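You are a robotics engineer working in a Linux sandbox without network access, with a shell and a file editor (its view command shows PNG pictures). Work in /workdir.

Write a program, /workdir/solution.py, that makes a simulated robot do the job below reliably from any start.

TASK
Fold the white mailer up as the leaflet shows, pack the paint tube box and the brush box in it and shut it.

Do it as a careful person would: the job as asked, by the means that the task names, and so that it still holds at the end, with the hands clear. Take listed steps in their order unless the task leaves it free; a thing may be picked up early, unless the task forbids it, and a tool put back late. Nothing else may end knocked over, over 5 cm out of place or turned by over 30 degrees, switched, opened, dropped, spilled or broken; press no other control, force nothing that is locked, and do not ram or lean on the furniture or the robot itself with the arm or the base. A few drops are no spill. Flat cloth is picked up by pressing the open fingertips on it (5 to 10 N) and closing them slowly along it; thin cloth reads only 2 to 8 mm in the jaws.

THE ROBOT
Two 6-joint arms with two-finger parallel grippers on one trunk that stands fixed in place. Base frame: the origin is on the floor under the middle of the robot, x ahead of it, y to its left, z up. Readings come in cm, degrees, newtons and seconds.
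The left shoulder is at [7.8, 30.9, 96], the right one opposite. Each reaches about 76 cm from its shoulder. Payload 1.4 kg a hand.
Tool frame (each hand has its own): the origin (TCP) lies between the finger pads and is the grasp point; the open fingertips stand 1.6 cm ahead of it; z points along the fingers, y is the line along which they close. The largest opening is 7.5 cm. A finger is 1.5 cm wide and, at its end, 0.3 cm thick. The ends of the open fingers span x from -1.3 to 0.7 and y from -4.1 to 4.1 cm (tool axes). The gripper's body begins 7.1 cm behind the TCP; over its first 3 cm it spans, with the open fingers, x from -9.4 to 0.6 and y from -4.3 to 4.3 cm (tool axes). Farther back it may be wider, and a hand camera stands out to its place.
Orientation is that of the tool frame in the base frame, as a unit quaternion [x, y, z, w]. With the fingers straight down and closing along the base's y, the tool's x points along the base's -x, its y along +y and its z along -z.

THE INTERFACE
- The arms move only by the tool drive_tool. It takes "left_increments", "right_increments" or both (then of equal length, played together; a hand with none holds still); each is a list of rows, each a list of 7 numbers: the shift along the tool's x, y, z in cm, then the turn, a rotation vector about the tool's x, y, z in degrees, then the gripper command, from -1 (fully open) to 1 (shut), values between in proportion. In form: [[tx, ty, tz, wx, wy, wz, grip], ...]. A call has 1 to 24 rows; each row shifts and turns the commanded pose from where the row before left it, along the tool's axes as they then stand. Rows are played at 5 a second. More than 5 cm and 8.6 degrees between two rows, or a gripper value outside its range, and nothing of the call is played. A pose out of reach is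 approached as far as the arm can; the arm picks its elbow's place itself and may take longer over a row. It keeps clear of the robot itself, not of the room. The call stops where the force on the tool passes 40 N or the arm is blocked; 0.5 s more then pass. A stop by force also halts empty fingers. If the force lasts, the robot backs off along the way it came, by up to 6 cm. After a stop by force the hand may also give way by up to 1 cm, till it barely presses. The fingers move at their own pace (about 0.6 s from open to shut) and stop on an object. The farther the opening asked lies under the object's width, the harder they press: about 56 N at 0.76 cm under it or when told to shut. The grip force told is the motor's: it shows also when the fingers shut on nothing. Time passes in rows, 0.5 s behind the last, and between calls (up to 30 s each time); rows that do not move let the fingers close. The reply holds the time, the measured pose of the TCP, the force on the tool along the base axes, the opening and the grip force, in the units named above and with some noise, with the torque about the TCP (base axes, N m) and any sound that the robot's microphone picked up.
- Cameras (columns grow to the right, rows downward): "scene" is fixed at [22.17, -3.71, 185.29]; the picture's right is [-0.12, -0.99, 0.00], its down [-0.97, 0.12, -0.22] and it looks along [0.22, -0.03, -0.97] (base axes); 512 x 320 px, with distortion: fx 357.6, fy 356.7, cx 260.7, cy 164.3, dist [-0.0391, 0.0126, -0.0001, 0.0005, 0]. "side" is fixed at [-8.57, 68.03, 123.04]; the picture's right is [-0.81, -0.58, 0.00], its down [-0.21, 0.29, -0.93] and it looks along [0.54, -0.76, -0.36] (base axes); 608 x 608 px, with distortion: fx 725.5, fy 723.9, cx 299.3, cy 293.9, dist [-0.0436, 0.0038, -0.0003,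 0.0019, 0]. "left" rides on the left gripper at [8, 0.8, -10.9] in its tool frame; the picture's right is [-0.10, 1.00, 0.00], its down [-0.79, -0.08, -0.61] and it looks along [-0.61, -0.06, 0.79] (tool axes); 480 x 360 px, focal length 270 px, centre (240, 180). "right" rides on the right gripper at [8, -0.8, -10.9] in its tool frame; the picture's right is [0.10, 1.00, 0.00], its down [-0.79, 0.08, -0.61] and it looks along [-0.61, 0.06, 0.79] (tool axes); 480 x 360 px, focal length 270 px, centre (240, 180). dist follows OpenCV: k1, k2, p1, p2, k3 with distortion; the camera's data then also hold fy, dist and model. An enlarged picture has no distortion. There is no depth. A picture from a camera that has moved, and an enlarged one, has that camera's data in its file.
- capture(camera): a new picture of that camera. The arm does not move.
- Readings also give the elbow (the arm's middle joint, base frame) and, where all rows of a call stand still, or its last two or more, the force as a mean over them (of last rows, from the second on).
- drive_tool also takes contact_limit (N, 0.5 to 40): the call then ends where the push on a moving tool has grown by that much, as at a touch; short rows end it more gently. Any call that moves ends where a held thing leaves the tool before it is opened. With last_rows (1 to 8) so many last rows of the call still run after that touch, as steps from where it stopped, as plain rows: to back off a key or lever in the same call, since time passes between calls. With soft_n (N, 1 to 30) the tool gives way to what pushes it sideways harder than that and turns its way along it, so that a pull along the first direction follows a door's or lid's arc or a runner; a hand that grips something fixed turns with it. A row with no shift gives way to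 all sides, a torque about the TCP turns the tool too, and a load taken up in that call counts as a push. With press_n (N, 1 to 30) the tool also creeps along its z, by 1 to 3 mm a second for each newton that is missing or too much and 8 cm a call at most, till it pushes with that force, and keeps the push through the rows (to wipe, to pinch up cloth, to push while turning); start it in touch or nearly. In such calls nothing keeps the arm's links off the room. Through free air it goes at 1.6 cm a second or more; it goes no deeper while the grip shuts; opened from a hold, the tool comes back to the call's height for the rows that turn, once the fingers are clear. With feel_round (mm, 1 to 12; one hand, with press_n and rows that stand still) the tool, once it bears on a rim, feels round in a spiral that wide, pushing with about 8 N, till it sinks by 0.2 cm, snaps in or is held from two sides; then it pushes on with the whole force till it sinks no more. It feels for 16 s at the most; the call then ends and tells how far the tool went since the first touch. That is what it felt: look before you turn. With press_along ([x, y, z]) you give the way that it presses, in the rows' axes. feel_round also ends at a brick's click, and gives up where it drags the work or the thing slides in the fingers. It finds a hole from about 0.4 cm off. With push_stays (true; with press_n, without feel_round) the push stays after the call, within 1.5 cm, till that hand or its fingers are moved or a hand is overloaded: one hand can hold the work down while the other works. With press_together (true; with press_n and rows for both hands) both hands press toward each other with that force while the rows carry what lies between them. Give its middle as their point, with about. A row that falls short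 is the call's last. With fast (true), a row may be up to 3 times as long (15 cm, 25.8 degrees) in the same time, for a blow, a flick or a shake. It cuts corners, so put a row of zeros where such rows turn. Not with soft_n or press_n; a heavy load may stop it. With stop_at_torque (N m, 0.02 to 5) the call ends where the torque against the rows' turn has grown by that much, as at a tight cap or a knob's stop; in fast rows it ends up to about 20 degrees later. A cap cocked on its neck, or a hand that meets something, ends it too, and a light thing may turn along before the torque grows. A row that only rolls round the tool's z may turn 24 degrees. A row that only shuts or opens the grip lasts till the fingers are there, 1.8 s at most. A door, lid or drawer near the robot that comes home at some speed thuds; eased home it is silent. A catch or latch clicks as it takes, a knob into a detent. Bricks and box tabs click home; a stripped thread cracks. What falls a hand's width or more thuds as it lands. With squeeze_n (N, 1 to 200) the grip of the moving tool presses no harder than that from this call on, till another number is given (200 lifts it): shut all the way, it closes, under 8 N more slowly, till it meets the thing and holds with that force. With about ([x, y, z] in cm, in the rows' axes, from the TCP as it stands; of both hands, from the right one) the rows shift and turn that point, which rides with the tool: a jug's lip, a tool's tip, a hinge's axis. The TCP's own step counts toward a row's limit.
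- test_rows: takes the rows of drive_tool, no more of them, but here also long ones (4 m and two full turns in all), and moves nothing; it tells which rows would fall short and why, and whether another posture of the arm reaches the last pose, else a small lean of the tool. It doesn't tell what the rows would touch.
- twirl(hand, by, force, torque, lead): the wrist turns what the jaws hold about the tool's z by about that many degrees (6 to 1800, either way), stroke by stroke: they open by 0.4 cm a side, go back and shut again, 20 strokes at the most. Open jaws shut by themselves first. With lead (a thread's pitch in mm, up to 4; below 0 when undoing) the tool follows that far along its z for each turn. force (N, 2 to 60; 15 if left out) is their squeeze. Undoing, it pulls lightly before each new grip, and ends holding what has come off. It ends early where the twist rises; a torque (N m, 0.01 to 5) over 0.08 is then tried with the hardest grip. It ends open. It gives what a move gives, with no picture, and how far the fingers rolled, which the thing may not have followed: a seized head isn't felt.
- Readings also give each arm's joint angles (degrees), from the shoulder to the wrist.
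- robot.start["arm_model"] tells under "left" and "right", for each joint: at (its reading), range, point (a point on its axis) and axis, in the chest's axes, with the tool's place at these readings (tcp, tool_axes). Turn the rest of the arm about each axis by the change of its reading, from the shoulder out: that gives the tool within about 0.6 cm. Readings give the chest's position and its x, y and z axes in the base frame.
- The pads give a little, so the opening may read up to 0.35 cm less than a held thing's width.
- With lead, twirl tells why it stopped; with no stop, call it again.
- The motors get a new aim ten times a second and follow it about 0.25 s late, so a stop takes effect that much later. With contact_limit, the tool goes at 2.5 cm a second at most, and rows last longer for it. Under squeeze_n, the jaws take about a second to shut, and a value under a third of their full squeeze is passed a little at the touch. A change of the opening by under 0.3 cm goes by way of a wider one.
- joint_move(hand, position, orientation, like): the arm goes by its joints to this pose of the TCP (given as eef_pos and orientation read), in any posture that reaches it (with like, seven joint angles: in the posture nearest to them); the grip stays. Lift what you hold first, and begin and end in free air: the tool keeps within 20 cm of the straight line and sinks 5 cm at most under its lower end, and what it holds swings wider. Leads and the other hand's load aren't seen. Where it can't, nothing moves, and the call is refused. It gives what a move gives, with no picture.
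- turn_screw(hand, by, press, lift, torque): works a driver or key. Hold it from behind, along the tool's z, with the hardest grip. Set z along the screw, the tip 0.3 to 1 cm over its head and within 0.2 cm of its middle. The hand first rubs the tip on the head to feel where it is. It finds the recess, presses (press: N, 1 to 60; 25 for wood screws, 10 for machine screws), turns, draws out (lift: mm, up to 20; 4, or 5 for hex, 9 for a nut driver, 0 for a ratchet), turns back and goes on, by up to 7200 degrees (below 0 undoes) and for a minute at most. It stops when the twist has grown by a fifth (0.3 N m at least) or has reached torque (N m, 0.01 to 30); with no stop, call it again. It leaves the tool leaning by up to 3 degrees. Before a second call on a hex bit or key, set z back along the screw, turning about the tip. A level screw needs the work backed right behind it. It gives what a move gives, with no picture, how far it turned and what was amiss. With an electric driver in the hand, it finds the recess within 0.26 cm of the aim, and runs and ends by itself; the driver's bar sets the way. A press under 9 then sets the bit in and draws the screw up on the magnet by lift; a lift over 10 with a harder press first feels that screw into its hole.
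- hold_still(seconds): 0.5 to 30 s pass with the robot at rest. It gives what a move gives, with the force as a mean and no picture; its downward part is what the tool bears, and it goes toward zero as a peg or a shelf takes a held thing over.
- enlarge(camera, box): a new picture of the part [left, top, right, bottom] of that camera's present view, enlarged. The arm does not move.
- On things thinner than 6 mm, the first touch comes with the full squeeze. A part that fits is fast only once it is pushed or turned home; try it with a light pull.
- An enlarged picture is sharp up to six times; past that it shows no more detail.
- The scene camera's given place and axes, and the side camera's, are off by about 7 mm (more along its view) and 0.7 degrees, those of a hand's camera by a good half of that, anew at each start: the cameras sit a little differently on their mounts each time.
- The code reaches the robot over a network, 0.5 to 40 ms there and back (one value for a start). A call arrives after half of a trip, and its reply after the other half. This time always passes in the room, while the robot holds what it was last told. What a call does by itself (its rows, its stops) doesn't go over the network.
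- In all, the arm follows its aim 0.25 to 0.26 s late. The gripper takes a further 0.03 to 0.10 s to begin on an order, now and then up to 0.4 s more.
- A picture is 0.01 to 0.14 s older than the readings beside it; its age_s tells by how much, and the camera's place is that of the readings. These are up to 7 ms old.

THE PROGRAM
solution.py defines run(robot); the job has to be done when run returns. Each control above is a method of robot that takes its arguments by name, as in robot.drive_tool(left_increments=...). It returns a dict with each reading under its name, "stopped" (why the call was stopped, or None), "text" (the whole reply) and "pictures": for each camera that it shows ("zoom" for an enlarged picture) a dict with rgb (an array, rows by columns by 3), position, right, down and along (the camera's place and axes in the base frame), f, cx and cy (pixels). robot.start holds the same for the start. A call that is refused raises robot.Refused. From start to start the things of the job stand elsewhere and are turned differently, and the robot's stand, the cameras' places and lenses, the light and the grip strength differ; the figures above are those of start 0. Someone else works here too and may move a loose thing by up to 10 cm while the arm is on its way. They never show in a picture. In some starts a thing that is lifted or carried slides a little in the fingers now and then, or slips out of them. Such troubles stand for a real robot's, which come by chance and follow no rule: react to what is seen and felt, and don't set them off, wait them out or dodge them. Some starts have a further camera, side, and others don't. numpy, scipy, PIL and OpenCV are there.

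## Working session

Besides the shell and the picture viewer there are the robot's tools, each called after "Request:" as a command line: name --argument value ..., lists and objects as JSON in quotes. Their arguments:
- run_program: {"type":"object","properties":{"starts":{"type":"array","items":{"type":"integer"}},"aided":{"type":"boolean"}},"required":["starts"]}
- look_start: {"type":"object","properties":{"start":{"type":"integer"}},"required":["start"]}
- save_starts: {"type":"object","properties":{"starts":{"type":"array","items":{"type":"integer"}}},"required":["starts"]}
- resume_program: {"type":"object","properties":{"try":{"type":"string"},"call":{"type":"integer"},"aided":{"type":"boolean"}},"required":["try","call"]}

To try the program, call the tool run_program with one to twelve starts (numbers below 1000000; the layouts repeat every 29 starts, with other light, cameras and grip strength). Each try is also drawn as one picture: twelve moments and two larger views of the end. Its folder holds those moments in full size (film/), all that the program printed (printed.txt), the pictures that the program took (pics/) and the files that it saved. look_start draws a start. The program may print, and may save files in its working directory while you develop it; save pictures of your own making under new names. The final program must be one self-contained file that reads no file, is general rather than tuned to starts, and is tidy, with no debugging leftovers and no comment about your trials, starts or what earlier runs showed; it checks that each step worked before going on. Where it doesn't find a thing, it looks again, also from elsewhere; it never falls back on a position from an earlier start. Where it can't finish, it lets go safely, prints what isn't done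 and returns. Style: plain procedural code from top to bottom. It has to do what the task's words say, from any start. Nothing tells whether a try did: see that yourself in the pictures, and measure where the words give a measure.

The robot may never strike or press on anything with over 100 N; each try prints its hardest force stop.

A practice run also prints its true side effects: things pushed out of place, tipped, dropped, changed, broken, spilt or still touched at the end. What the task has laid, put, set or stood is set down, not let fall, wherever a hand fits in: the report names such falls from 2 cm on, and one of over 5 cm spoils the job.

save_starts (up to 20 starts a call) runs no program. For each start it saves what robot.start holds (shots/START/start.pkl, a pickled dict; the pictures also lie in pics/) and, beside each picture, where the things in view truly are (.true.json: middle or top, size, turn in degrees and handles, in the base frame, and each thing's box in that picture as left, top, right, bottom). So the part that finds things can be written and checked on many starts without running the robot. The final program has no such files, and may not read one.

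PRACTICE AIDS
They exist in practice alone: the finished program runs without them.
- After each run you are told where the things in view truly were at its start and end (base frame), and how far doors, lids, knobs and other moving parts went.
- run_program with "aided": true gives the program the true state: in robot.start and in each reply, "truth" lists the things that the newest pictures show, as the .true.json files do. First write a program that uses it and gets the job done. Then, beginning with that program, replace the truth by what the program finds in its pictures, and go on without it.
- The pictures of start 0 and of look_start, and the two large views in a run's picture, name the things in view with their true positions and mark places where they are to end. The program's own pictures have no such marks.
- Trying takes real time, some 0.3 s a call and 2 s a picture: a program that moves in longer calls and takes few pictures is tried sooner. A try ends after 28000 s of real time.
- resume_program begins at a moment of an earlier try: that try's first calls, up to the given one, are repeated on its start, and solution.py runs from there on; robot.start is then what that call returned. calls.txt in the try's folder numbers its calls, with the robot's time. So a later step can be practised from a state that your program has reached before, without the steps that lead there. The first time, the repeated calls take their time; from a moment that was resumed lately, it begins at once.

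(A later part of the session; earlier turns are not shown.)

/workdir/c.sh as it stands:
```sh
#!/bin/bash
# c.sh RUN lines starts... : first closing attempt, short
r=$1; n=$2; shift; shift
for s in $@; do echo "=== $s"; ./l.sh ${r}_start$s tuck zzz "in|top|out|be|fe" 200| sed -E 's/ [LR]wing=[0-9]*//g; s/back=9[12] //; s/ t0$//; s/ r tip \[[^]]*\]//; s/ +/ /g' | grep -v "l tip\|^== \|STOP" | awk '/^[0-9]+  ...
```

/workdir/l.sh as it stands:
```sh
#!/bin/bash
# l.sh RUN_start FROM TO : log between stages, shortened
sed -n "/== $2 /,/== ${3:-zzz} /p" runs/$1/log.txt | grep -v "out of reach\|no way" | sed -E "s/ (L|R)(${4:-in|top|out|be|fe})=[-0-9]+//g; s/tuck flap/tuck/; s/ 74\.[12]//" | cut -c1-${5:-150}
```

Request:
run_program --starts '[0,2,7,11,3,9]' --aided true

```text
start 0: the program ran to its end; ended at 524 s after 337 calls; force stops 0; side effects: none; picture: runs/060_start0/film.png
truly, at the start (base frame, cm): white mailer middle [41.1, -4.9, 74.1], turned -91.0 degrees; paint tube box middle [55.9, -25.3, 76.0], turned -133.0 degrees; white mailer inside top [41.5, -4.9, 74.3], turned -91.0 degrees; brush box middle [56.6, 11.4, 75.5], turned -61.0 degrees; white mailer right inner wall middle [40.9, -21.2, 74.1], turned to 0.0 degrees (shut 90.0, open 0.0); white mailer left inner wall middle [41.3, 11.4, 74.1], turned to -0.0 degrees (shut 90.0, open 0.0); white mailer left wall top middle [41.2, 8.7, 74.1], turned to -0.0 degrees (shut 90.0, open 0.0); white mailer right wall top middle [40.9, -18.5, 74.1], turned to -0.0 degrees (shut 90.0, open 0.0)
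truly, at the end (base frame, cm): white mailer middle [39.8, 6.3, 74.1], turned -93.0 degrees; paint tube box middle [37.9, 6.3, 76.3], turned -94.0 degrees; white mailer inside top [40.2, 6.3, 74.3], turned -93.0 degrees; brush box middle [40.8, 6.4, 75.8], turned -94.0 degrees; white mailer right wall top middle [39.4, -1.7, 79.1], turned to 80.0 degrees (shut 90.0, open 0.0); white mailer left wall top middle [40.2, 14.3, 79.1], turned to 82.6 degrees (shut 90.0, open 0.0); white mailer lid middle [39.8, 6.3, 78.8], turned to 91.8 degrees (shut 90.0, open 0.0); white mailer right lid wing middle [39.6, -0.8, 77.1], turned to 93.5 degrees (shut 90.0, open 0.0); white mailer left back ear middle [42.6, 14.2, 76.4], turned to 89.3 degrees (shut 90.0, open 0.0); white mailer right inner wall middle [39.4, -1.4, 76.8], turned to 99.0 degrees (shut 90.0, open 0.0); white mailer right outer wall middle [39.4, -2.1, 76.6], turned to 89.5 degrees (shut 90.0, open 0.0); white mailer front wall middle [35.3, 6.5, 76.6], turned to 87.6 degrees (shut 90.0, open 0.0); white mailer tuck flap middle [35.6, 6.5, 76.5], turned to 87.5 degrees (shut 90.0, open 0.0); white mailer left outer wall middle [40.2, 14.6, 76.6], turned to 89.5 degrees (shut 90.0, open 0.0); white mailer left lid wing middle [40.2, 13.4, 77.1], turned to 93.3 degrees (shut 90.0, open 0.0); white mailer left inner wall middle [40.1, 13.9, 76.8], turned to 96.5 degrees (shut 90.0, open 0.0)
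truly, parts that move: white mailer right inner wall turns from 90 (shut) to 0 (open) degrees: 0 at the start, 0 to 109.4 on the way, 99 at the end; white mailer left inner wall turns from 90 (shut) to 0 (open) degrees: -0 at the start, -0.1 to 114.1 on the way, 96.5 at the end; white mailer left wall top turns from 90 (shut) to 0 (open) degrees: -0 at the start, -0.1 to 93.4 on the way, 82.6 at the end; white mailer right wall top turns from 90 (shut) to 0 (open) degrees: -0 at the start, -0 to 94.1 on the way, 80 at the end; white mailer right front ear turns from 90 (shut) to 0 (open) degrees: -0 at the start, -4.7 to 172.1 on the way, 89.3 at the end; white mailer right outer wall turns from 90 (shut) to 0 (open) degrees: -0 at the start, -2.2 to 90.8 on the way, 89.5 at the end; white mailer front wall turns from 90 (shut) to 0 (open) degrees: 0 at the start, 0 to 144.1 on the way, 87.6 at the end; white mailer left front ear turns from 90 (shut) to 0 (open) degrees: -0 at the start, -16.6 to 172 on the way, 89.5 at the end

start 2: the program ran to its end; ended at 256 s after 167 calls; force stops 1, the hardest at 40 N; side effects: mailer lid is still touched; mailer flap is still touched; picture: runs/060_start2/film.png
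truly, at the start (base frame, cm): white mailer middle [48.6, 7.9, 74.1], turned -111.0 degrees; paint tube box middle [59.6, -8.8, 76.0], turned -159.0 degrees; white mailer inside top [48.9, 7.8, 74.3], turned -111.0 degrees; brush box middle [48.8, 35.7, 75.5], turned -42.0 degrees; white mailer left front ear middle [45.8, 19.5, 74.1], turned to -0.0 degrees (shut 90.0, open 0.0); white mailer front wall middle [42.2, 10.3, 74.1], turned to 0.0 degrees (shut 90.0, open 0.0); white mailer left outer wall middle [52.4, 18.0, 74.1], turned to -0.0 degrees (shut 90.0, open 0.0); white mailer left wall top middle [53.4, 20.6, 74.1], turned to -0.0 degrees (shut 90.0, open 0.0); white mailer left inner wall middle [54.3, 23.2, 74.1], turned to 0.0 degrees (shut 90.0, open 0.0); white mailer right front ear middle [38.8, 1.1, 74.1], turned to -0.0 degrees (shut 90.0, open 0.0); white mailer left back ear middle [58.3, 14.8, 74.1], turned to 0.0 degrees (shut 90.0, open 0.0); white mailer right outer wall middle [44.7, -2.2, 74.1], turned to -0.0 degrees (shut 90.0, open 0.0); white mailer back wall middle [55.0, 5.5, 74.1], turned to -0.0 degrees (shut 90.0, open 0.0); white mailer right wall top middle [43.8, -4.8, 74.1], turned to -0.0 degrees (shut 90.0, open 0.0); white mailer right inner wall middle [42.8, -7.3, 74.1], turned to -0.0 degrees (shut 90.0, open 0.0); white mailer right back ear middle [51.3, -3.6, 74.1], turned to 0.0 degrees (shut 90.0, open 0.0)
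truly, at the end (base frame, cm): white mailer middle [42.3, -10.1, 74.1], turned -98.0 degrees; paint tube box middle [54.2, -35.8, 76.0], turned -180.0 degrees; white mailer inside top [42.7, -10.2, 74.3], turned -98.0 degrees; brush box middle [54.0, 41.5, 75.5], turned 1.0 degrees; white mailer lid middle [46.6, -10.8, 83.3], turned to -2.8 degrees (shut 90.0, open 0.0); white mailer tuck flap middle [46.8, -10.8, 89.6], turned to -0.8 degrees (shut 90.0, open 0.0); white mailer right lid wing middle [45.3, -19.6, 83.3], turned to 1.1 degrees (shut 90.0, open 0.0); white mailer left front ear middle [39.8, 0.0, 76.5], turned to 20.7 degrees (shut 90.0, open 0.0); white mailer left inner wall middle [44.6, 6.0, 74.2], turned to 0.1 degrees (shut 90.0, open 0.0); white mailer left wall top middle [44.2, 3.3, 74.2], turned to -0.1 degrees (shut 90.0, open 0.0); white mailer left outer wall middle [43.8, 0.6, 74.2], turned to 0.0 degrees (shut 90.0, open 0.0); white mailer back wall middle [46.6, -10.8, 76.6], turned to 91.3 degrees (shut 90.0, open 0.0); white mailer left lid wing middle [47.8, -1.9, 83.3], turned to 1.2 degrees (shut 90.0, open 0.0); white mailer left back ear middle [48.0, -1.0, 76.4], turned to -1.0 degrees (shut 90.0, open 0.0); white mailer right back ear middle [45.2, -20.5, 76.4], turned to -1.1 degrees (shut 90.0, open 0.0); white mailer front wall middle [37.8, -9.5, 76.6], turned to 86.6 degrees (shut 90.0, open 0.0)
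truly, parts that move: white mailer left front ear turns from 90 (shut) to 0 (open) degrees: -0 at the start, -22.1 to 89 on the way, 20.7 at the end; white mailer front wall turns from 90 (shut) to 0 (open) degrees: 0 at the start, 0 to 146.2 on the way, 86.6 at the end; white mailer left outer wall turns from 90 (shut) to 0 (open) degrees: -0 at the start, -0.1 to 3.2 on the way, 0 at the end; white mailer left wall top turns from 90 (shut) to 0 (open) degrees: -0 at the start, -0.1 to 0.3 on the way, -0.1 at the end; white mailer left inner wall turns from 90 (shut) to 0 (open) degrees: 0 at the start, 0 to 0.2 on the way, 0.1 at the end; white mailer right front ear turns from 90 (shut) to 0 (open) degrees: -0 at the start, -0 to 0.2 on the way, 0.2 at the end; white mailer left back ear turns from 90 (shut) to 0 (open) degrees: 0 at the start, -1.2 to 1.1 on the way, -1 at the end; white mailer right outer wall turns from 90 (shut) to 0 (open) degrees: -0 at the start, -0.1 to 5.6 on the way, 0.4 at the end
TEXT SCOOP MISSED
54 TEXT ['stopped in row 8 (right hand): the force on the tool passed its limit at 40 N (t
TEXT EAR MISSED
TEXT EAR MISSED
TEXT EAR MISSED
FAILED fear RuntimeError('ear')

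start 7: the program ran to its end; ended at 543 s after 356 calls; force stops 0; side effects: none; picture: runs/060_start7/film.png
truly, at the start (base frame, cm): white mailer middle [28.4, 5.0, 74.1], turned -108.0 degrees; paint tube box middle [43.0, -14.7, 76.0], turned -134.0 degrees; white mailer inside top [28.8, 4.9, 74.3], turned -108.0 degrees; brush box middle [42.1, 26.5, 75.5], turned -48.0 degrees; white mailer left inner wall middle [33.5, 20.5, 74.1], turned to -0.0 degrees (shut 90.0, open 0.0); white mailer left wall top middle [32.7, 17.9, 74.1], turned to -0.0 degrees (shut 90.0, open 0.0); white mailer left outer wall middle [31.8, 15.2, 74.1], turned to -0.0 degrees (shut 90.0, open 0.0); white mailer left front ear middle [25.1, 16.4, 74.1], turned to -0.0 degrees (shut 90.0, open 0.0); white mailer left back ear middle [37.8, 12.2, 74.1], turned to 0.0 degrees (shut 90.0, open 0.0); white mailer left lid wing middle [44.1, 9.2, 74.1], turned to 0.0 degrees (shut 90.0, open 0.0); white mailer front wall middle [21.9, 7.1, 74.1], turned to 0.0 degrees (shut 90.0, open 0.0); white mailer back wall middle [34.9, 2.8, 74.1], turned to -0.0 degrees (shut 90.0, open 0.0); white mailer lid middle [41.3, 0.7, 74.1], turned to -0.0 degrees (shut 90.0, open 0.0); white mailer tuck flap middle [47.3, -1.3, 74.1], turned to -0.0 degrees (shut 90.0, open 0.0); white mailer right front ear middle [19.0, -2.3, 74.1], turned to -0.0 degrees (shut 90.0, open 0.0); white mailer right back ear middle [31.7, -6.5, 74.1], turned to 0.0 degrees (shut 90.0, open 0.0)
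truly, at the end (base frame, cm): white mailer middle [41.0, 6.6, 74.1], turned -93.0 degrees; paint tube box middle [39.3, 6.9, 76.3], turned -95.0 degrees; white mailer inside top [41.4, 6.6, 74.3], turned -93.0 degrees; brush box middle [41.7, 6.7, 75.8], turned -95.0 degrees; white mailer right wall top middle [40.5, -1.4, 79.1], turned to 84.4 degrees (shut 90.0, open 0.0); white mailer left wall top middle [41.4, 14.6, 79.1], turned to 84.6 degrees (shut 90.0, open 0.0); white mailer left back ear middle [43.9, 14.5, 76.4], turned to 89.3 degrees (shut 90.0, open 0.0); white mailer right front ear middle [38.0, -1.3, 76.5], turned to 89.3 degrees (shut 90.0, open 0.0); white mailer lid middle [41.0, 6.6, 78.8], turned to 91.9 degrees (shut 90.0, open 0.0); white mailer right lid wing middle [40.7, -0.5, 77.1], turned to 93.7 degrees (shut 90.0, open 0.0); white mailer right inner wall middle [40.6, -1.0, 76.7], turned to 94.7 degrees (shut 90.0, open 0.0); white mailer right outer wall middle [40.5, -1.8, 76.6], turned to 89.4 degrees (shut 90.0, open 0.0); white mailer left outer wall middle [41.4, 14.9, 76.6], turned to 89.4 degrees (shut 90.0, open 0.0); white mailer left lid wing middle [41.5, 13.7, 77.1], turned to 93.1 degrees (shut 90.0, open 0.0); white mailer front wall middle [36.5, 6.8, 76.6], turned to 89.0 degrees (shut 90.0, open 0.0); white mailer left inner wall middle [41.4, 14.2, 76.7], turned to 94.5 degrees (shut 90.0, open 0.0)
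truly, parts that move: white mailer left inner wall turns from 90 (shut) to 0 (open) degrees: -0 at the start, -0 to 109.9 on the way, 94.5 at the end; white mailer left wall top turns from 90 (shut) to 0 (open) degrees: -0 at the start, -1.6 to 97.7 on the way, 84.6 at the end; white mailer left outer wall turns from 90 (shut) to 0 (open) degrees: -0 at the start, -3.2 to 90.6 on the way, 89.4 at the end; white mailer left front ear turns from 90 (shut) to 0 (open) degrees: -0 at the start, -4.6 to 172 on the way, 89.3 at the end; white mailer left back ear turns from 90 (shut) to 0 (open) degrees: 0 at the start, -11.7 to 172 on the way, 89.3 at the end; white mailer left lid wing turns from 90 (shut) to 0 (open) degrees: 0 at the start, -1.4 to 172 on the way, 93.1 at the end; white mailer front wall turns from 90 (shut) to 0 (open) degrees: 0 at the start, 0 to 144 on the way, 89 at the end; white mailer back wall turns from 90 (shut) to 0 (open) degrees: -0 at the start, -0 to 141.8 on the way, 91.2 at the end
42 TEXT ['stopped in row 8 (left hand): the held thing left the tool; the commanded pose i
MARGIN right 0.9628937142101535 [ 27.   51.8  96.9  15.4  48.8 116.5]
MARGIN right 0.8924509900117101 [ 14.8  45.1  98.5  31.   47.1 100.5]
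331 TEXT ['stopped in row 3 (right hand): the held thing left the tool; the commanded pose

start 11: the program ran to its end; ended at 563 s after 377 calls; force stops 0; side effects: none; picture: runs/060_start11/film.png
truly, at the start (base frame, cm): white mailer middle [40.1, 12.0, 74.1], turned -112.0 degrees; paint tube box middle [55.3, -7.1, 76.0], turned -143.0 degrees; white mailer inside top [40.5, 11.9, 74.3], turned -112.0 degrees; brush box middle [61.0, 30.0, 75.5], turned -63.0 degrees; white mailer left front ear middle [37.5, 23.6, 74.1], turned to -0.0 degrees (shut 90.0, open 0.0); white mailer left inner wall middle [46.2, 27.1, 74.1], turned to -0.0 degrees (shut 90.0, open 0.0); white mailer left wall top middle [45.1, 24.6, 74.1], turned to -0.0 degrees (shut 90.0, open 0.0); white mailer right inner wall middle [34.0, -3.1, 74.1], turned to 0.0 degrees (shut 90.0, open 0.0); white mailer left outer wall middle [44.1, 22.0, 74.1], turned to -0.0 degrees (shut 90.0, open 0.0); white mailer front wall middle [33.8, 14.6, 74.1], turned to 0.0 degrees (shut 90.0, open 0.0)
truly, at the end (base frame, cm): white mailer middle [40.7, 5.9, 74.1], turned -90.0 degrees; paint tube box middle [39.0, 5.8, 76.3], turned -89.0 degrees; white mailer inside top [41.1, 5.9, 74.3], turned -90.0 degrees; brush box middle [42.0, 6.3, 75.8], turned -91.0 degrees; white mailer right wall top middle [40.7, -2.2, 79.1], turned to 83.3 degrees (shut 90.0, open 0.0); white mailer left wall top middle [40.6, 13.9, 79.1], turned to 78.1 degrees (shut 90.0, open 0.0); white mailer right front ear middle [38.1, -2.2, 76.5], turned to 89.3 degrees (shut 90.0, open 0.0); white mailer lid middle [40.7, 5.9, 78.8], turned to 91.9 degrees (shut 90.0, open 0.0);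 white mailer right lid wing middle [40.9, -1.2, 77.1], turned to 93.9 degrees (shut 90.0, open 0.0); white mailer left back ear middle [43.1, 13.9, 76.4], turned to 89.3 degrees (shut 90.0, open 0.0); white mailer right inner wall middle [40.7, -1.8, 76.8], turned to 95.8 degrees (shut 90.0, open 0.0); white mailer right outer wall middle [40.7, -2.5, 76.6], turned to 89.4 degrees (shut 90.0, open 0.0); white mailer front wall middle [36.2, 5.8, 76.6], turned to 87.1 degrees (shut 90.0, open 0.0); white mailer tuck flap middle [36.5, 5.8, 76.5], turned to 87.4 degrees (shut 90.0, open 0.0); white mailer left outer wall middle [40.6, 14.2, 76.6], turned to 89.5 degrees (shut 90.0, open 0.0); white mailer left lid wing middle [40.7, 13.0, 77.1], turned to 93.4 degrees (shut 90.0, open 0.0)
truly, parts that move: white mailer left front ear turns from 90 (shut) to 0 (open) degrees: -0 at the start, -1 to 172 on the way, 89.4 at the end; white mailer left inner wall turns from 90 (shut) to 0 (open) degrees: -0 at the start, -0 to 112.5 on the way, 100.9 at the end; white mailer left wall top turns from 90 (shut) to 0 (open) degrees: -0 at the start, -1 to 89.3 on the way, 78.1 at the end; white mailer right inner wall turns from 90 (shut) to 0 (open) degrees: 0 at the start, -0.1 to 112.9 on the way, 95.8 at the end; white mailer left outer wall turns from 90 (shut) to 0 (open) degrees: -0 at the start, -2.5 to 90.8 on the way, 89.5 at the end; white mailer front wall turns from 90 (shut) to 0 (open) degrees: 0 at the start, 0 to 141.6 on the way, 87.1 at the end; white mailer right front ear turns from 90 (shut) to 0 (open) degrees: -0 at the start, -10.6 to 172 on the way, 89.3 at the end; white mailer right wall top turns from 90 (shut) to 0 (open) degrees: -0 at the start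, -0.1 to 92.2 on the way, 83.3 at the end
TEXT EAR MISSED
TEXT SLID -1.3255233759058598 0.87
TEXT WING MISSED

start 3: the program ran to its end; ended at 528 s after 351 calls; force stops 0; side effects: none; picture: runs/060_start3/film.png
truly, at the start (base frame, cm): white mailer middle [46.5, 9.5, 74.1], turned -102.0 degrees; paint tube box middle [61.1, -14.5, 76.0], turned -175.0 degrees; white mailer inside top [46.9, 9.4, 74.3], turned -102.0 degrees; brush box middle [62.3, 25.2, 75.5], turned -14.0 degrees; white mailer left inner wall middle [49.9, 25.4, 74.1], turned to -0.0 degrees (shut 90.0, open 0.0); white mailer left front ear middle [42.0, 20.5, 74.1], turned to -0.0 degrees (shut 90.0, open 0.0); white mailer left wall top middle [49.3, 22.8, 74.1], turned to -0.0 degrees (shut 90.0, open 0.0); white mailer right inner wall middle [43.1, -6.5, 74.1], turned to 0.0 degrees (shut 90.0, open 0.0)
truly, at the end (base frame, cm): white mailer middle [41.3, 6.6, 74.1], turned -92.0 degrees; paint tube box middle [39.8, 6.4, 76.3], turned -93.0 degrees; white mailer inside top [41.7, 6.6, 74.3], turned -92.0 degrees; brush box middle [42.7, 6.9, 75.8], turned -92.0 degrees; white mailer right wall top middle [41.1, -1.4, 79.1], turned to 80.4 degrees (shut 90.0, open 0.0); white mailer left wall top middle [41.6, 14.6, 79.1], turned to 81.2 degrees (shut 90.0, open 0.0); white mailer right front ear middle [38.6, -1.3, 76.5], turned to 89.3 degrees (shut 90.0, open 0.0); white mailer left back ear middle [44.1, 14.5, 76.4], turned to 89.3 degrees (shut 90.0, open 0.0); white mailer lid middle [41.4, 6.6, 78.8], turned to 92.4 degrees (shut 90.0, open 0.0); white mailer right lid wing middle [41.3, -0.5, 77.1], turned to 93.4 degrees (shut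 90.0, open 0.0); white mailer right inner wall middle [41.1, -1.0, 76.8], turned to 98.6 degrees (shut 90.0, open 0.0); white mailer right outer wall middle [41.1, -1.7, 76.6], turned to 89.5 degrees (shut 90.0, open 0.0); white mailer left outer wall middle [41.6, 14.9, 76.6], turned to 89.5 degrees (shut 90.0, open 0.0); white mailer front wall middle [36.9, 6.7, 76.6], turned to 89.7 degrees (shut 90.0, open 0.0); white mailer left lid wing middle [41.7, 13.7, 77.1], turned to 93.2 degrees (shut 90.0, open 0.0); white mailer tuck flap middle [37.2, 6.7, 76.5], turned to 87.0 degrees (shut 90.0, open 0.0)
truly, parts that move: white mailer left inner wall turns from 90 (shut) to 0 (open) degrees: -0 at the start, -0 to 113.2 on the way, 97.9 at the end; white mailer left front ear turns from 90 (shut) to 0 (open) degrees: -0 at the start, -21.6 to 172.1 on the way, 89.3 at the end; white mailer left wall top turns from 90 (shut) to 0 (open) degrees: -0 at the start, -0 to 93 on the way, 81.2 at the end; white mailer right inner wall turns from 90 (shut) to 0 (open) degrees: 0 at the start, -4.1 to 111.2 on the way, 98.6 at the end; white mailer front wall turns from 90 (shut) to 0 (open) degrees: 0 at the start, 0 to 146 on the way, 89.7 at the end; white mailer left outer wall turns from 90 (shut) to 0 (open) degrees: -0 at the start, -0 to 90.6 on the way, 89.5 at the end; white mailer right front ear turns from 90 (shut) to 0 (open) degrees: -0 at the start, -8.7 to 172.1 on the way, 89.3 at the end; white mailer right wall top turns from 90 (shut) to 0 (open) degrees: -0 at the start, -0 to 92.7 on the way, 80.4 at the end
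TEXT ITEM LOST right 0.0
MARGIN right -4.926821474880114 [ 28.6  78.9  13.7  72.6  24.6 -25.6]
MARGIN right -0.7625201550102645 [ 36.   41.3  86.5  16.8  43.6 -28.4]

start 9: the program ran to its end; ended at 544 s after 363 calls; force stops 0; side effects: none; picture: runs/060_start9/film.png
truly, at the start (base frame, cm): white mailer middle [42.7, 1.8, 74.1], turned -82.0 degrees; paint tube box middle [52.6, -16.9, 76.0], turned -124.0 degrees; white mailer inside top [43.1, 1.9, 74.3], turned -82.0 degrees; brush box middle [59.4, 22.3, 75.5], turned -30.0 degrees; white mailer left inner wall middle [40.4, 18.0, 74.1], turned to -0.0 degrees (shut 90.0, open 0.0); white mailer right inner wall middle [45.0, -14.3, 74.1], turned to 0.0 degrees (shut 90.0, open 0.0); white mailer left wall top middle [40.8, 15.3, 74.1], turned to -0.0 degrees (shut 90.0, open 0.0); white mailer right front ear middle [37.4, -8.8, 74.1], turned to -0.0 degrees (shut 90.0, open 0.0); white mailer right wall top middle [44.6, -11.6, 74.1], turned to -0.0 degrees (shut 90.0, open 0.0); white mailer left front ear middle [34.7, 10.7, 74.1], turned to -0.0 degrees (shut 90.0, open 0.0); white mailer left outer wall middle [41.2, 12.5, 74.1], turned to -0.0 degrees (shut 90.0, open 0.0)
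truly, at the end (base frame, cm): white mailer middle [41.1, 6.0, 74.1], turned -88.0 degrees; paint tube box middle [39.4, 5.7, 76.3], turned -89.0 degrees; white mailer inside top [41.5, 6.0, 74.3], turned -88.0 degrees; brush box middle [41.7, 6.1, 75.8], turned -90.0 degrees; white mailer right wall top middle [41.4, -2.0, 79.1], turned to 79.7 degrees (shut 90.0, open 0.0); white mailer left wall top middle [40.8, 14.0, 79.1], turned to 86.5 degrees (shut 90.0, open 0.0); white mailer lid middle [41.2, 6.0, 78.8], turned to 92.0 degrees (shut 90.0, open 0.0); white mailer right front ear middle [38.8, -2.1, 76.5], turned to 89.3 degrees (shut 90.0, open 0.0); white mailer left back ear middle [43.3, 14.1, 76.4], turned to 89.3 degrees (shut 90.0, open 0.0); white mailer right lid wing middle [41.5, -1.1, 77.1], turned to 94.2 degrees (shut 90.0, open 0.0); white mailer right inner wall middle [41.4, -1.6, 76.8], turned to 99.3 degrees (shut 90.0, open 0.0); white mailer right outer wall middle [41.4, -2.3, 76.6], turned to 89.5 degrees (shut 90.0, open 0.0); white mailer front wall middle [36.7, 5.9, 76.6], turned to 89.0 degrees (shut 90.0, open 0.0); white mailer tuck flap middle [37.0, 5.8, 76.5], turned to 87.4 degrees (shut 90.0, open 0.0); white mailer left outer wall middle [40.8, 14.4, 76.6], turned to 89.4 degrees (shut 90.0, open 0.0); white mailer left lid wing middle [41.0, 12.9, 77.1], turned to 101.0 degrees (shut 90.0, open 0.0)
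truly, parts that move: white mailer left inner wall turns from 90 (shut) to 0 (open) degrees: -0 at the start, -0.1 to 114.1 on the way, 92.6 at the end; white mailer right inner wall turns from 90 (shut) to 0 (open) degrees: 0 at the start, 0 to 111.6 on the way, 99.3 at the end; white mailer left wall top turns from 90 (shut) to 0 (open) degrees: -0 at the start, -0.1 to 94 on the way, 86.5 at the end; white mailer right front ear turns from 90 (shut) to 0 (open) degrees: -0 at the start, -5.8 to 172 on the way, 89.3 at the end; white mailer right wall top turns from 90 (shut) to 0 (open) degrees: -0 at the start, -1.5 to 95.6 on the way, 79.7 at the end; white mailer left front ear turns from 90 (shut) to 0 (open) degrees: -0 at the start, -17.7 to 172 on the way, 89.3 at the end; white mailer left outer wall turns from 90 (shut) to 0 (open) degrees: -0 at the start, -0 to 90.8 on the way, 89.4 at the end; white mailer right outer wall turns from 90 (shut) to 0 (open) degrees: -0 at the start, -1.9 to 90.7 on the way, 89.5 at the end
150 TEXT ['stopped in row 6 (left hand): the held thing left the tool; the commanded pose 
205 TEXT ['stopped in row 5 (right hand): the held thing left the tool; the commanded pose
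TEXT NO CLICK 0.94
336 TEXT ['stopped in row 1 (right hand): the held thing left the tool; the commanded pose
```

```bash
cd /workdir; cp src/s8.py src/s8_060.py; ./c.sh 060 13 0 7 11 3 9 | grep -v knee | cut -c1-135; cat src/vis0.py; cat tools/dv.py
```

```text
=== 0
305 fork aim 30 N 5.1 T 1.4 [ 26.6 109.5] err [ 0.5 -0.3 -0.2] F [0 1 4] g 3.4 | 306 closing front=84 lid=28 tuck=108 @39.8 6.8 y-6
307 fork aim 40 N 5.4 T 1.5 [ 35.1 117.3] err [ 0.7 -0.5 -0.1] F [0 1 4] g 3.27 | 308 closing front=84 lid=35 tuck=120 @39.5 6.7 y-6
309 fork aim 48 N 5.2 T 1.8 [ 42.7 118.6] err [ 0.8 -0.7 -0. ] F [1 1 3] g 3.28 | 310 closing front=84 lid=44 tuck=120 @39.6 6.6 y-6
311 fork aim 56 N 4.9 T 2.1 [ 51.4 118.7] err [ 0.8 -0.7 -0. ] F [-1 -1 4] g 3.29 | 312 closing front=84 lid=52 tuck=119 @39.6 6.6 y-6
313 fork aim 64 N 4.6 T 2.4 [ 60.6 119.2] err [ 0.8 -0.7 0. ] F [-1 0 4] g 3.3 | 314 closing front=84 lid=62 tuck=118 @39.6 6.6 y-6
315 fork aim 73 N 4.3 T 2.5 [ 66.9 119.3] err [ 0.8 -0.7 0.4] F [-2 0 4] g 3.25 | 316 closing front=84 lid=70 tuck=118 @39.8 6.5 y-6
318 handed front=82 lid=92 tuck=88 @39.8 6.4 y-6
319 closed err [ 0. -0.2 -0.1] F [0 0 8] g 5.62
322 closed front=82 lid=92 tuck=88 @39.8 6.4 y-6
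324 squared err [ 0.5 -0.4 -0. ] F [-3 1 7] g 2.8
326 squared front=88 lid=92 tuck=88 @39.8 6.4 y-5
=== 7
321 fork aim 28 N 5.1 T 1.6 [ 23.5 102.1] err [ 0.4 -0.1 0.2] F [1 2 4] g 3.46 | 322 closing front=86 lid=22 tuck=103 @40.2 7.1 y-9
323 fork aim 36 N 5.8 T 1.9 [ 33.3 111.4] err [ 0.4 -0.4 -0.1] F [0 1 4] g 3.36 | 324 closing front=86 lid=33 tuck=112 @40.2 7.1 y-9
325 fork aim 46 N 6.0 T 2.0 [ 44.3 115.6] err [ 0.5 -0.5 -0.2] F [-1 1 4] g 3.27 | 326 closing front=86 lid=44 tuck=114 @40.2 7.0 y-9
327 fork aim 57 N 5.9 T 2.0 [ 53.8 120.3] err [ 0.9 -0.7 -0.2] F [-1 1 3] g 3.29 | 328 closing front=86 lid=56 tuck=114 @40.5 6.9 y-9
329 fork aim 67 N 5.5 T 2.1 [ 64. 121.3] err [ 0.9 -0.7 -0.1] F [-1 2 2] g 3.32 | 330 closing front=86 lid=66 tuck=113 @40.7 6.9 y-8
331 TEXT ['stopped in row 3 (right hand): the held thing left the tool; the commanded pose is now the measured one']
333 stop front=86 lid=68 tuck=113 @40.9 7.0 y-8
334 fork aim 73 N 5.1 T 2.2 [ 65.4 123.3] err [ 1.1 -0.6 0.5] F [-1 1 4] g 3.28 | 335 closing front=86 lid=68 tuck=113 @40.9 7.0 y-8
337 handed front=82 lid=92 tuck=88 @40.9 6.6 y-7
338 closed err [-0. -0.4 -0.3] F [ 0 -1 9] g 5.59
341 closed front=82 lid=92 tuck=88 @40.9 6.6 y-7
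=== 11
349 fork aim 30 N 5.1 T 1.4 [ 29.2 105.9] err [ 0.3 -0.3 -0.3] F [0 1 4] g 3.47 | 350 closing front=80 lid=32 tuck=96 @40.1 6.3 y-6
351 fork aim 42 N 5.6 T 1.3 [ 44.8 115. ] err [ 0.2 -0.5 -0.6] F [0 2 3] g 3.1 | 352 closing front=80 lid=47 tuck=104 @40.2 6.3 y-6
353 fork aim 58 N 5.5 T 0.8 [ 54.7 128.5] err [ 1.2 -0.9 -0.4] F [-1 -1 4] g 3.11 | 354 closing front=80 lid=59 tuck=113 @40.8 6.0 y-3
355 fork aim 73 N 4.7 T 0.9 [ 62.9 126.2] err [ 1.4 -0.8 0.4] F [-1 0 4] g 3.58 | 356 closing front=80 lid=67 tuck=114 @40.9 6.0 y-3
358 handed front=80 lid=92 tuck=88 @40.9 6.0 y-2
359 closed err [-0.1 -0.2 -0.3] F [-1 0 8] g 5.63
362 closed front=80 lid=92 tuck=88 @40.9 6.0 y-2
364 squared err [ 0.4 -0.3 -0.2] F [-4 0 7] g 2.84
366 squared front=87 lid=92 tuck=88 @40.9 6.0 y-2
373 shut front=87 lid=92 tuck=87 @40.7 5.9 y0
377 end front=87 lid=92 tuck=87 @40.7 5.9 y0
=== 3
MARGIN right -4.926821474880114 [ 28.6 78.9 13.7 72.6 24.6 -25.6]
MARGIN right -0.7625201550102645 [ 36. 41.3 86.5 16.8 43.6 -28.4]
321 fork aim 32 N 5.1 T 1.2 [ 31.6 107.4] err [ 0.3 -0.3 -0.4] F [-1 1 4] g 3.44 | 322 closing front=86 lid=33 tuck=102 @40.5 6.9 y-7
323 fork aim 45 N 5.5 T 1.0 [ 43.2 119.6] err [ 0.7 -0.5 -0.5] F [0 2 3] g 3.22 | 324 closing front=86 lid=46 tuck=109 @40.8 6.7 y-6
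325 fork aim 56 N 5.2 T 1.0 [ 53. 121.7] err [ 0.9 -0.6 -0.2] F [-1 0 3] g 3.21 | 326 closing front=86 lid=56 tuck=109 @41.0 6.6 y-6
327 fork aim 66 N 4.7 T 1.1 [ 63.5 122.8] err [ 1. -0.6 -0.2] F [-2 0 2] g 3.23 | 328 closing front=86 lid=66 tuck=108 @41.1 6.6 y-5
329 fork aim 73 N 4.2 T 1.2 [ 66.7 122.4] err [ 0.9 -0.6 0.4] F [-2 -1 3] g 3.18 | 330 closing front=86 lid=69 tuck=108 @41.2 6.6 y-5
332 handed front=85 lid=92 tuck=88 @41.3 6.6 y-4
333 closed err [ 0.1 -0.3 -0.4] F [-1 -1 7] g 5.6
336 closed front=85 lid=92 tuck=88 @41.3 6.6 y-4
338 squared err [ 0.6 -0.5 -0.2] F [-3 -1 7] g 2.8
=== 9
330 fork aim 28 N 5.1 T 1.6 [ 24.8 104.7] err [ 0.4 -0.2 0. ] F [0 2 3] g 3.42 | 331 closing front=84 lid=26 tuck=100 @40.1 6.5 y-6
332 fork aim 38 N 5.7 T 1.7 [ 36.5 112.5] err [ 0.4 -0.4 -0.2] F [0 1 4] g 3.28 | 333 closing front=84 lid=38 tuck=106 @40.1 6.4 y-6
334 fork aim 49 N 5.8 T 1.7 [ 46.5 114.4] err [ 0.5 -0.5 -0. ] F [-2 0 3] g 3.24 | 335 closing front=84 lid=48 tuck=107 @40.1 6.4 y-5
336 TEXT ['stopped in row 1 (right hand): the held thing left the tool; the commanded pose is now the measured one']
338 stop front=84 lid=48 tuck=105 @40.2 6.5 y-5
339 fork aim 60 N 5.7 T 1.7 [ 57.5 122.7] err [ 1. -0.8 -0.3] F [0 1 4] g 3.26 | 340 closing front=84 lid=62 tuck=101 @41.1 6.1 y-2
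341 fork aim 73 N 5.2 T 1.7 [ 66.1 123.6] err [ 1.1 -0.9 0.4] F [-4 -2 5] g 3.23 | 342 closing front=84 lid=70 tuck=103 @41.1 6.1 y-2
344 handed front=83 lid=87 tuck=91 @41.0 6.1 y-2
345 closed err [ 0.3 -0.5 -0.4] F [0 0 7] g 5.56
348 closed front=83 lid=92 tuck=88 @41.0 6.1 y-2
350 squared err [ 0.6 -0.7 -0.2] F [-5 -1 7] g 2.85
from scipy.optimize import least_squares
def mirror(P): return [(u,-v) for u,v in P[::-1]]
def both(P): return P+mirror(P)
EAR=[(4.75,8.0),(4.75,11.55),(5.15,11.95),(7.5,11.95),(8.95,9.45),(9.02,8.0)]
PANELS={'floor':(None,None,None,both([(-4.4,8.3),(4.4,8.3)])),
 'front':('floor',(-4.4,0),(0,1),both([(-8.2,0.2),(-8.5,0.8),(-9.27,1.08),(-9.27,8.0),(-4.4,8.0)])),
 'back':('floor',(4.4,0),(0,-1),both([(4.4,8.0),(9.3,8.0)])),
 'lid':('back',(9.3,0),(0,-1),both([(9.3,7.27),(17.8,7.27)])),
 'tuck':('lid',(17.8,0),(0,-1),both([(17.8,6.73),(19.9,6.73),(20.7,6.6),(21.4,6.1),(21.9,5.4),(22.05,4.6)]))}
for _s,_n in ((1,'L'),(-1,'R')):
    _f=(lambda P:P) if _s>0 else mirror
    PANELS['fear'+_n]=('front',(0,8.0*_s),(_s,0),_f([(-u,v) for u,v in EAR[::-1]]))
    PANELS['bear'+_n]=('back',(0,8.0*_s),(_s,0),_f(EAR))
    PANELS['outer'+_n]=('floor',(0,8.3*_s),(_s,0),_f([(-4.4,8.3),(-4.53,9.0),(-4.53,13.25),(4.53,13.25),(4.53,9.0),(4.4,8.3)]))
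    PANELS['top'+_n]=('outer'+_n,(0,13.25*_s),(_s,0),_f([(-4.12,13.25),(-4.1,13.9),(4.1,13.9),(4.12,13.25)]))
    PANELS['inner'+_n]=('top'+_n,(0,13.9*_s),(_s,0),_f([(-4.1,13.9),(-3.8,18.55),(-1.1,18.55),(-0.85,18.85),(0.85,18.85),(1.1,18.55),(3.8,18.55),(4.1,13.9)]))
    PANELS['wing'+_n]=('lid',(0,7.27*_s),(_s,0),_f([(9.55,7.27),(9.62,7.75),(9.95,8.5),(10.5,9.25),(11.2,9.95),(12.1,10.6),(13.1,11.2),(15.7,11.2),(17.05,7.27)]))
SLOTS=[[(-1.08,7.88),(-1.08,7.42),(1.08,7.42),(1.08,7.88)]]
SLOTS.append(mirror(SLOTS[0]))
def place(ang):
    T={'floor':(np.eye(3),np.array([0,0,.15]))}
    for k,(par,pt,ax,_) in PANELS.items():
        if par:
            R,t=T[par]; Q=rot(np.array([*ax,0.])*ang.get(k,0)); c=np.array([*pt,0.])
            T[k]=(R@Q,t+R@(c-Q@c))
    return T
def inside(P,q):
    P=np.array(P); a=P[:,None]; b=np.roll(P,-1,0)[:,None]
    cr=(a[...,1]>q[:,1])!=(b[...,1]>q[:,1])
    x=a[...,0]+(q[:,1]-a[...,1])*(b[...,0]-a[...,0])/np.where(cr,b[...,1]-a[...,1],1)
    return (cr&(q[:,0]<x)).sum(0)%2==1
def samples(step=0.35):
    out={}
    for k,(par,_,_,P) in PANELS.items():
        rows=[]
        for Q in [P]+(SLOTS if par is None else []):
            Q=np.array(Q,float)
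            for a,b in zip(Q,np.roll(Q,-1,0)):
                L=np.linalg.norm(b-a); d=(b-a)/L; n=max(1,int(L/step))
                for t in (np.arange(n)+.5)/n:
                    if L>1.2 and min(t,1-t)*L<.2: continue
                    rows.append([*(a+t*(b-a)),-d[1],d[0]])
        rows=np.array(rows); free=np.ones(len(rows),bool)
        for k2 in PANELS:
            if k2!=k and (PANELS[k2][0]==k or par==k2): free&=~inside(PANELS[k2][3],rows[:,:2]+.05*rows[:,2:])
        out[k]=rows[free]
    return out
EDGES=samples()
def seen_edges(ang,eye,names=None):
    T=place(ang); P=[];N=[];K=[];F=[]
    for k in names or PANELS:
        R,t=T[k]; e=EDGES[k]
        if not len(e): continue
        face=.15*np.sign((R.T@(eye-t))[2])
        f=np.c_[e[:,:2],np.full(len(e),face)]; p=f@R.T+t; ok=np.ones(len(e),bool)
        for k2 in PANELS:
            if k2==k: continue
            R2,t2=T[k2]; a=R2.T@(eye-t2); b=(p-t2)@R2
            for w in (-.14,.14):
                s=(w-a[2])/(b[:,2]-a[2]+1e-9)
                ok&=~((s>0)&(s<.995)&inside(PANELS[k2][3],(a+s[:,None]*(b-a))[:,:2]))
        P.append(p[ok]);N.append(np.c_[e[ok,2:],np.zeros(ok.sum())]@R.T);K+=[k]*ok.sum();F.append(f[ok])
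    return np.vstack(P),np.vstack(N),np.array(K),np.vstack(F)
def grab(im,q):
    return cv2.remap(im,(q[...,0]-.5).astype(np.float32),(q[...,1]-.5).astype(np.float32),cv2.INTER_LINEAR,borderMode=cv2.BORDER_CONSTANT,borderValue=np.nan)
def cam_in(c,o,Rb):
    d=dict(c); d['position']=Rb.T@(c['position']-o)
    for k in ('right','down','along'): d[k]=Rb.T@c[k]
    return d
def nudged(c,x,piv):
    Q=rot(x[3:6]); d=dict(c); d['position']=piv+Q@(c['position']-piv)+x[:3]
    for k in ('right','down','along'): d[k]=Q@c[k]
    return d
def fit_cam(c,ang,piv,names=None,ranges=(30,20,12,8,5,3,3),prior=(1,1,1,4,4,4),x0=None):
    im=c['rgb'].astype(np.float32); g=cv2.GaussianBlur(im[...,0]*.6+im[...,2]*.4,(0,0),.7)
    white=np.percentile(g,97)
    x=np.zeros(6) if x0 is None else np.array(x0,float)
    for r in ranges:
        cc=nudged(c,x,piv); P,N,K,_=seen_edges(ang,cc['position'],names)
        ok=(P-cc['position'])@cc['along']>2; P,N=P[ok],N[ok]
        q=proj(cc,P); t=proj(cc,P+.05*np.cross(N,[0,0,1])+1e-4)-q; n=proj(cc,P+.05*N)-q
        n=np.c_[-t[:,1],t[:,0]]*np.sign(-t[:,1]*n[:,0]+t[:,0]*n[:,1])[:,None]; n/=np.linalg.norm(n,axis=1)[:,None]
        s=np.arange(-r-2,r+2.01,.5); pr=grab(g,q[:,None]+s[None,:,None]*n[:,None])
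        d=np.nan_to_num(pr[:,:-4]-pr[:,4:]); d*=np.nan_to_num(pr[:,:-4])>.6*white
        d=np.minimum(d,1e3)*(1-.5*np.abs(s[2:-2])/r)
        j=d.argmax(1).clip(1,d.shape[1]-2); i=np.arange(len(j)); best=d[i,j]
        off=s[2:-2][j]+.25*(d[i,j-1]-d[i,j+1])/(d[i,j-1]+d[i,j+1]-2*best-1e-6)
        ok=(best>.08*white)&(np.abs(off)<r)&(np.nan_to_num(pr[i,np.minimum(j+9,len(s)-1)])>.33*white)|(best>.1*white)&(r<6)&(np.abs(off)<r)&(np.nan_to_num(pr[:,-1])>.3*white)
        P,n,m=P[ok],n[ok],(q+off[:,None]*n)[ok]
        sc=max(.5,r/6)
        def res(x):
            e=((proj(nudged(c,x,piv),P)-m)*n).sum(1)/sc
            return np.r_[e/np.sqrt(1+np.abs(e))*.5,x/np.array(prior)]
        x=least_squares(res,x,max_nfev=15).x
    e=((proj(nudged(c,x,piv),P)-m)*n).sum(1)
    return x,nudged(c,x,piv),(len(e),float(np.mean(np.abs(e)<1)),float(np.median(np.abs(e)))),m
def draw(c,ang,up=2,pts=None):
    im=cv2.resize(c['rgb'],None,fx=up,fy=up,interpolation=cv2.INTER_CUBIC)
    P=seen_edges(ang,c['position'])[0]; P=P[(P-c['position'])@c['along']>2]
    for q in proj(c,P): cv2.circle(im,(int(q[0]*up),int(q[1]*up)),1,(255,0,0),-1)
    if pts is not None:
        for q in pts: cv2.circle(im,(int(q[0]*up),int(q[1]*up)),1,(0,0,255),-1)
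    return im
def apexes(c,p,R):
    g=c['rgb'][...,1].astype(np.float32); out=[]
    for y in (-3.85,3.85):
        q=proj(c,p+R@[.6,y,1.3]); x0,y0=int(q[0])-30,int(q[1])-30
        w=cv2.resize(g[y0:y0+70,x0:x0+60],None,fx=5,fy=5,interpolation=cv2.INTER_CUBIC)
        th=(np.percentile(w[-60:],20)+np.percentile(w[:100],25))/2
        for it in range(3):
            n,lab=cv2.connectedComponents((w<th).astype(np.uint8))
            k=np.bincount(lab[-1],minlength=n); k[0]=0; r,cc=np.nonzero(lab==k.argmax())
            top=r.min(); col=cc[r<top+8].mean()
            if top<25 or k.max()==0: return None
            th=(np.percentile(w[top-25:top+10,max(0,int(col)-25):int(col)+25],35)+np.median(w[r[r<top+40],cc[r<top+40]]))/2
        out.append([x0+(col+.5)/5,y0+top/5])
    return np.array(out)
APEX=np.array([.6,3.86,1.3])
def mount(c,p,R):
    m=apexes(c,p,R)
    if m is None: return None
    P=p+(APEX*[[1,-1,1],[1,1,1]])@R.T
    s=least_squares(lambda x:(proj(c,P-R@x)-m).ravel(),np.zeros(3))
    return s.x,np.abs(s.fun).max()
exec(open('/workdir/tools/geo.py').read())
exec(open('/workdir/src/aid.py').read().split('def packed')[0])
def ld(path):
    D=pickle.load(open(path,'rb'))
    for c in list(D['C'].values())+([D['scene']] if 'scene' in D else []): c['rgb']=cv2.imdecode(c['rgb'],1)
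    for h in HANDS: S[h]=dict(D['hands'][h])
    t=[t for t in D['truth'] if t['name']=='white mailer']
    D['tbox']=(np.array([*t[0]['centre'][:2],74]),rot([0,0,t[0]['yaw']+90])) if t else D['box']
    D['tang']=dict(D['ang'],**{NAMES[t['name'][13:]]:t['now'] for t in D['truth'] if t['name'][13:] in NAMES and 'now' in t})
    return D
if __name__=='__main__':
    ims=[]
    for a in sys.argv[2:]:
        run,tag=a.split(':'); D=ld(sorted(glob.glob(f'/workdir/runs/{run}/d*{tag}*.pkl'))[0])
        for n,c in D['C'].items():
            c=seat(c) if 'hand' in c else c
            im=draw(cam_in(c,*D['tbox']),D['tang'],1); ims.append(cv2.resize(im,(480,int(480*im.shape[0]/im.shape[1]))))
    save(sys.argv[1],ims,3)
```

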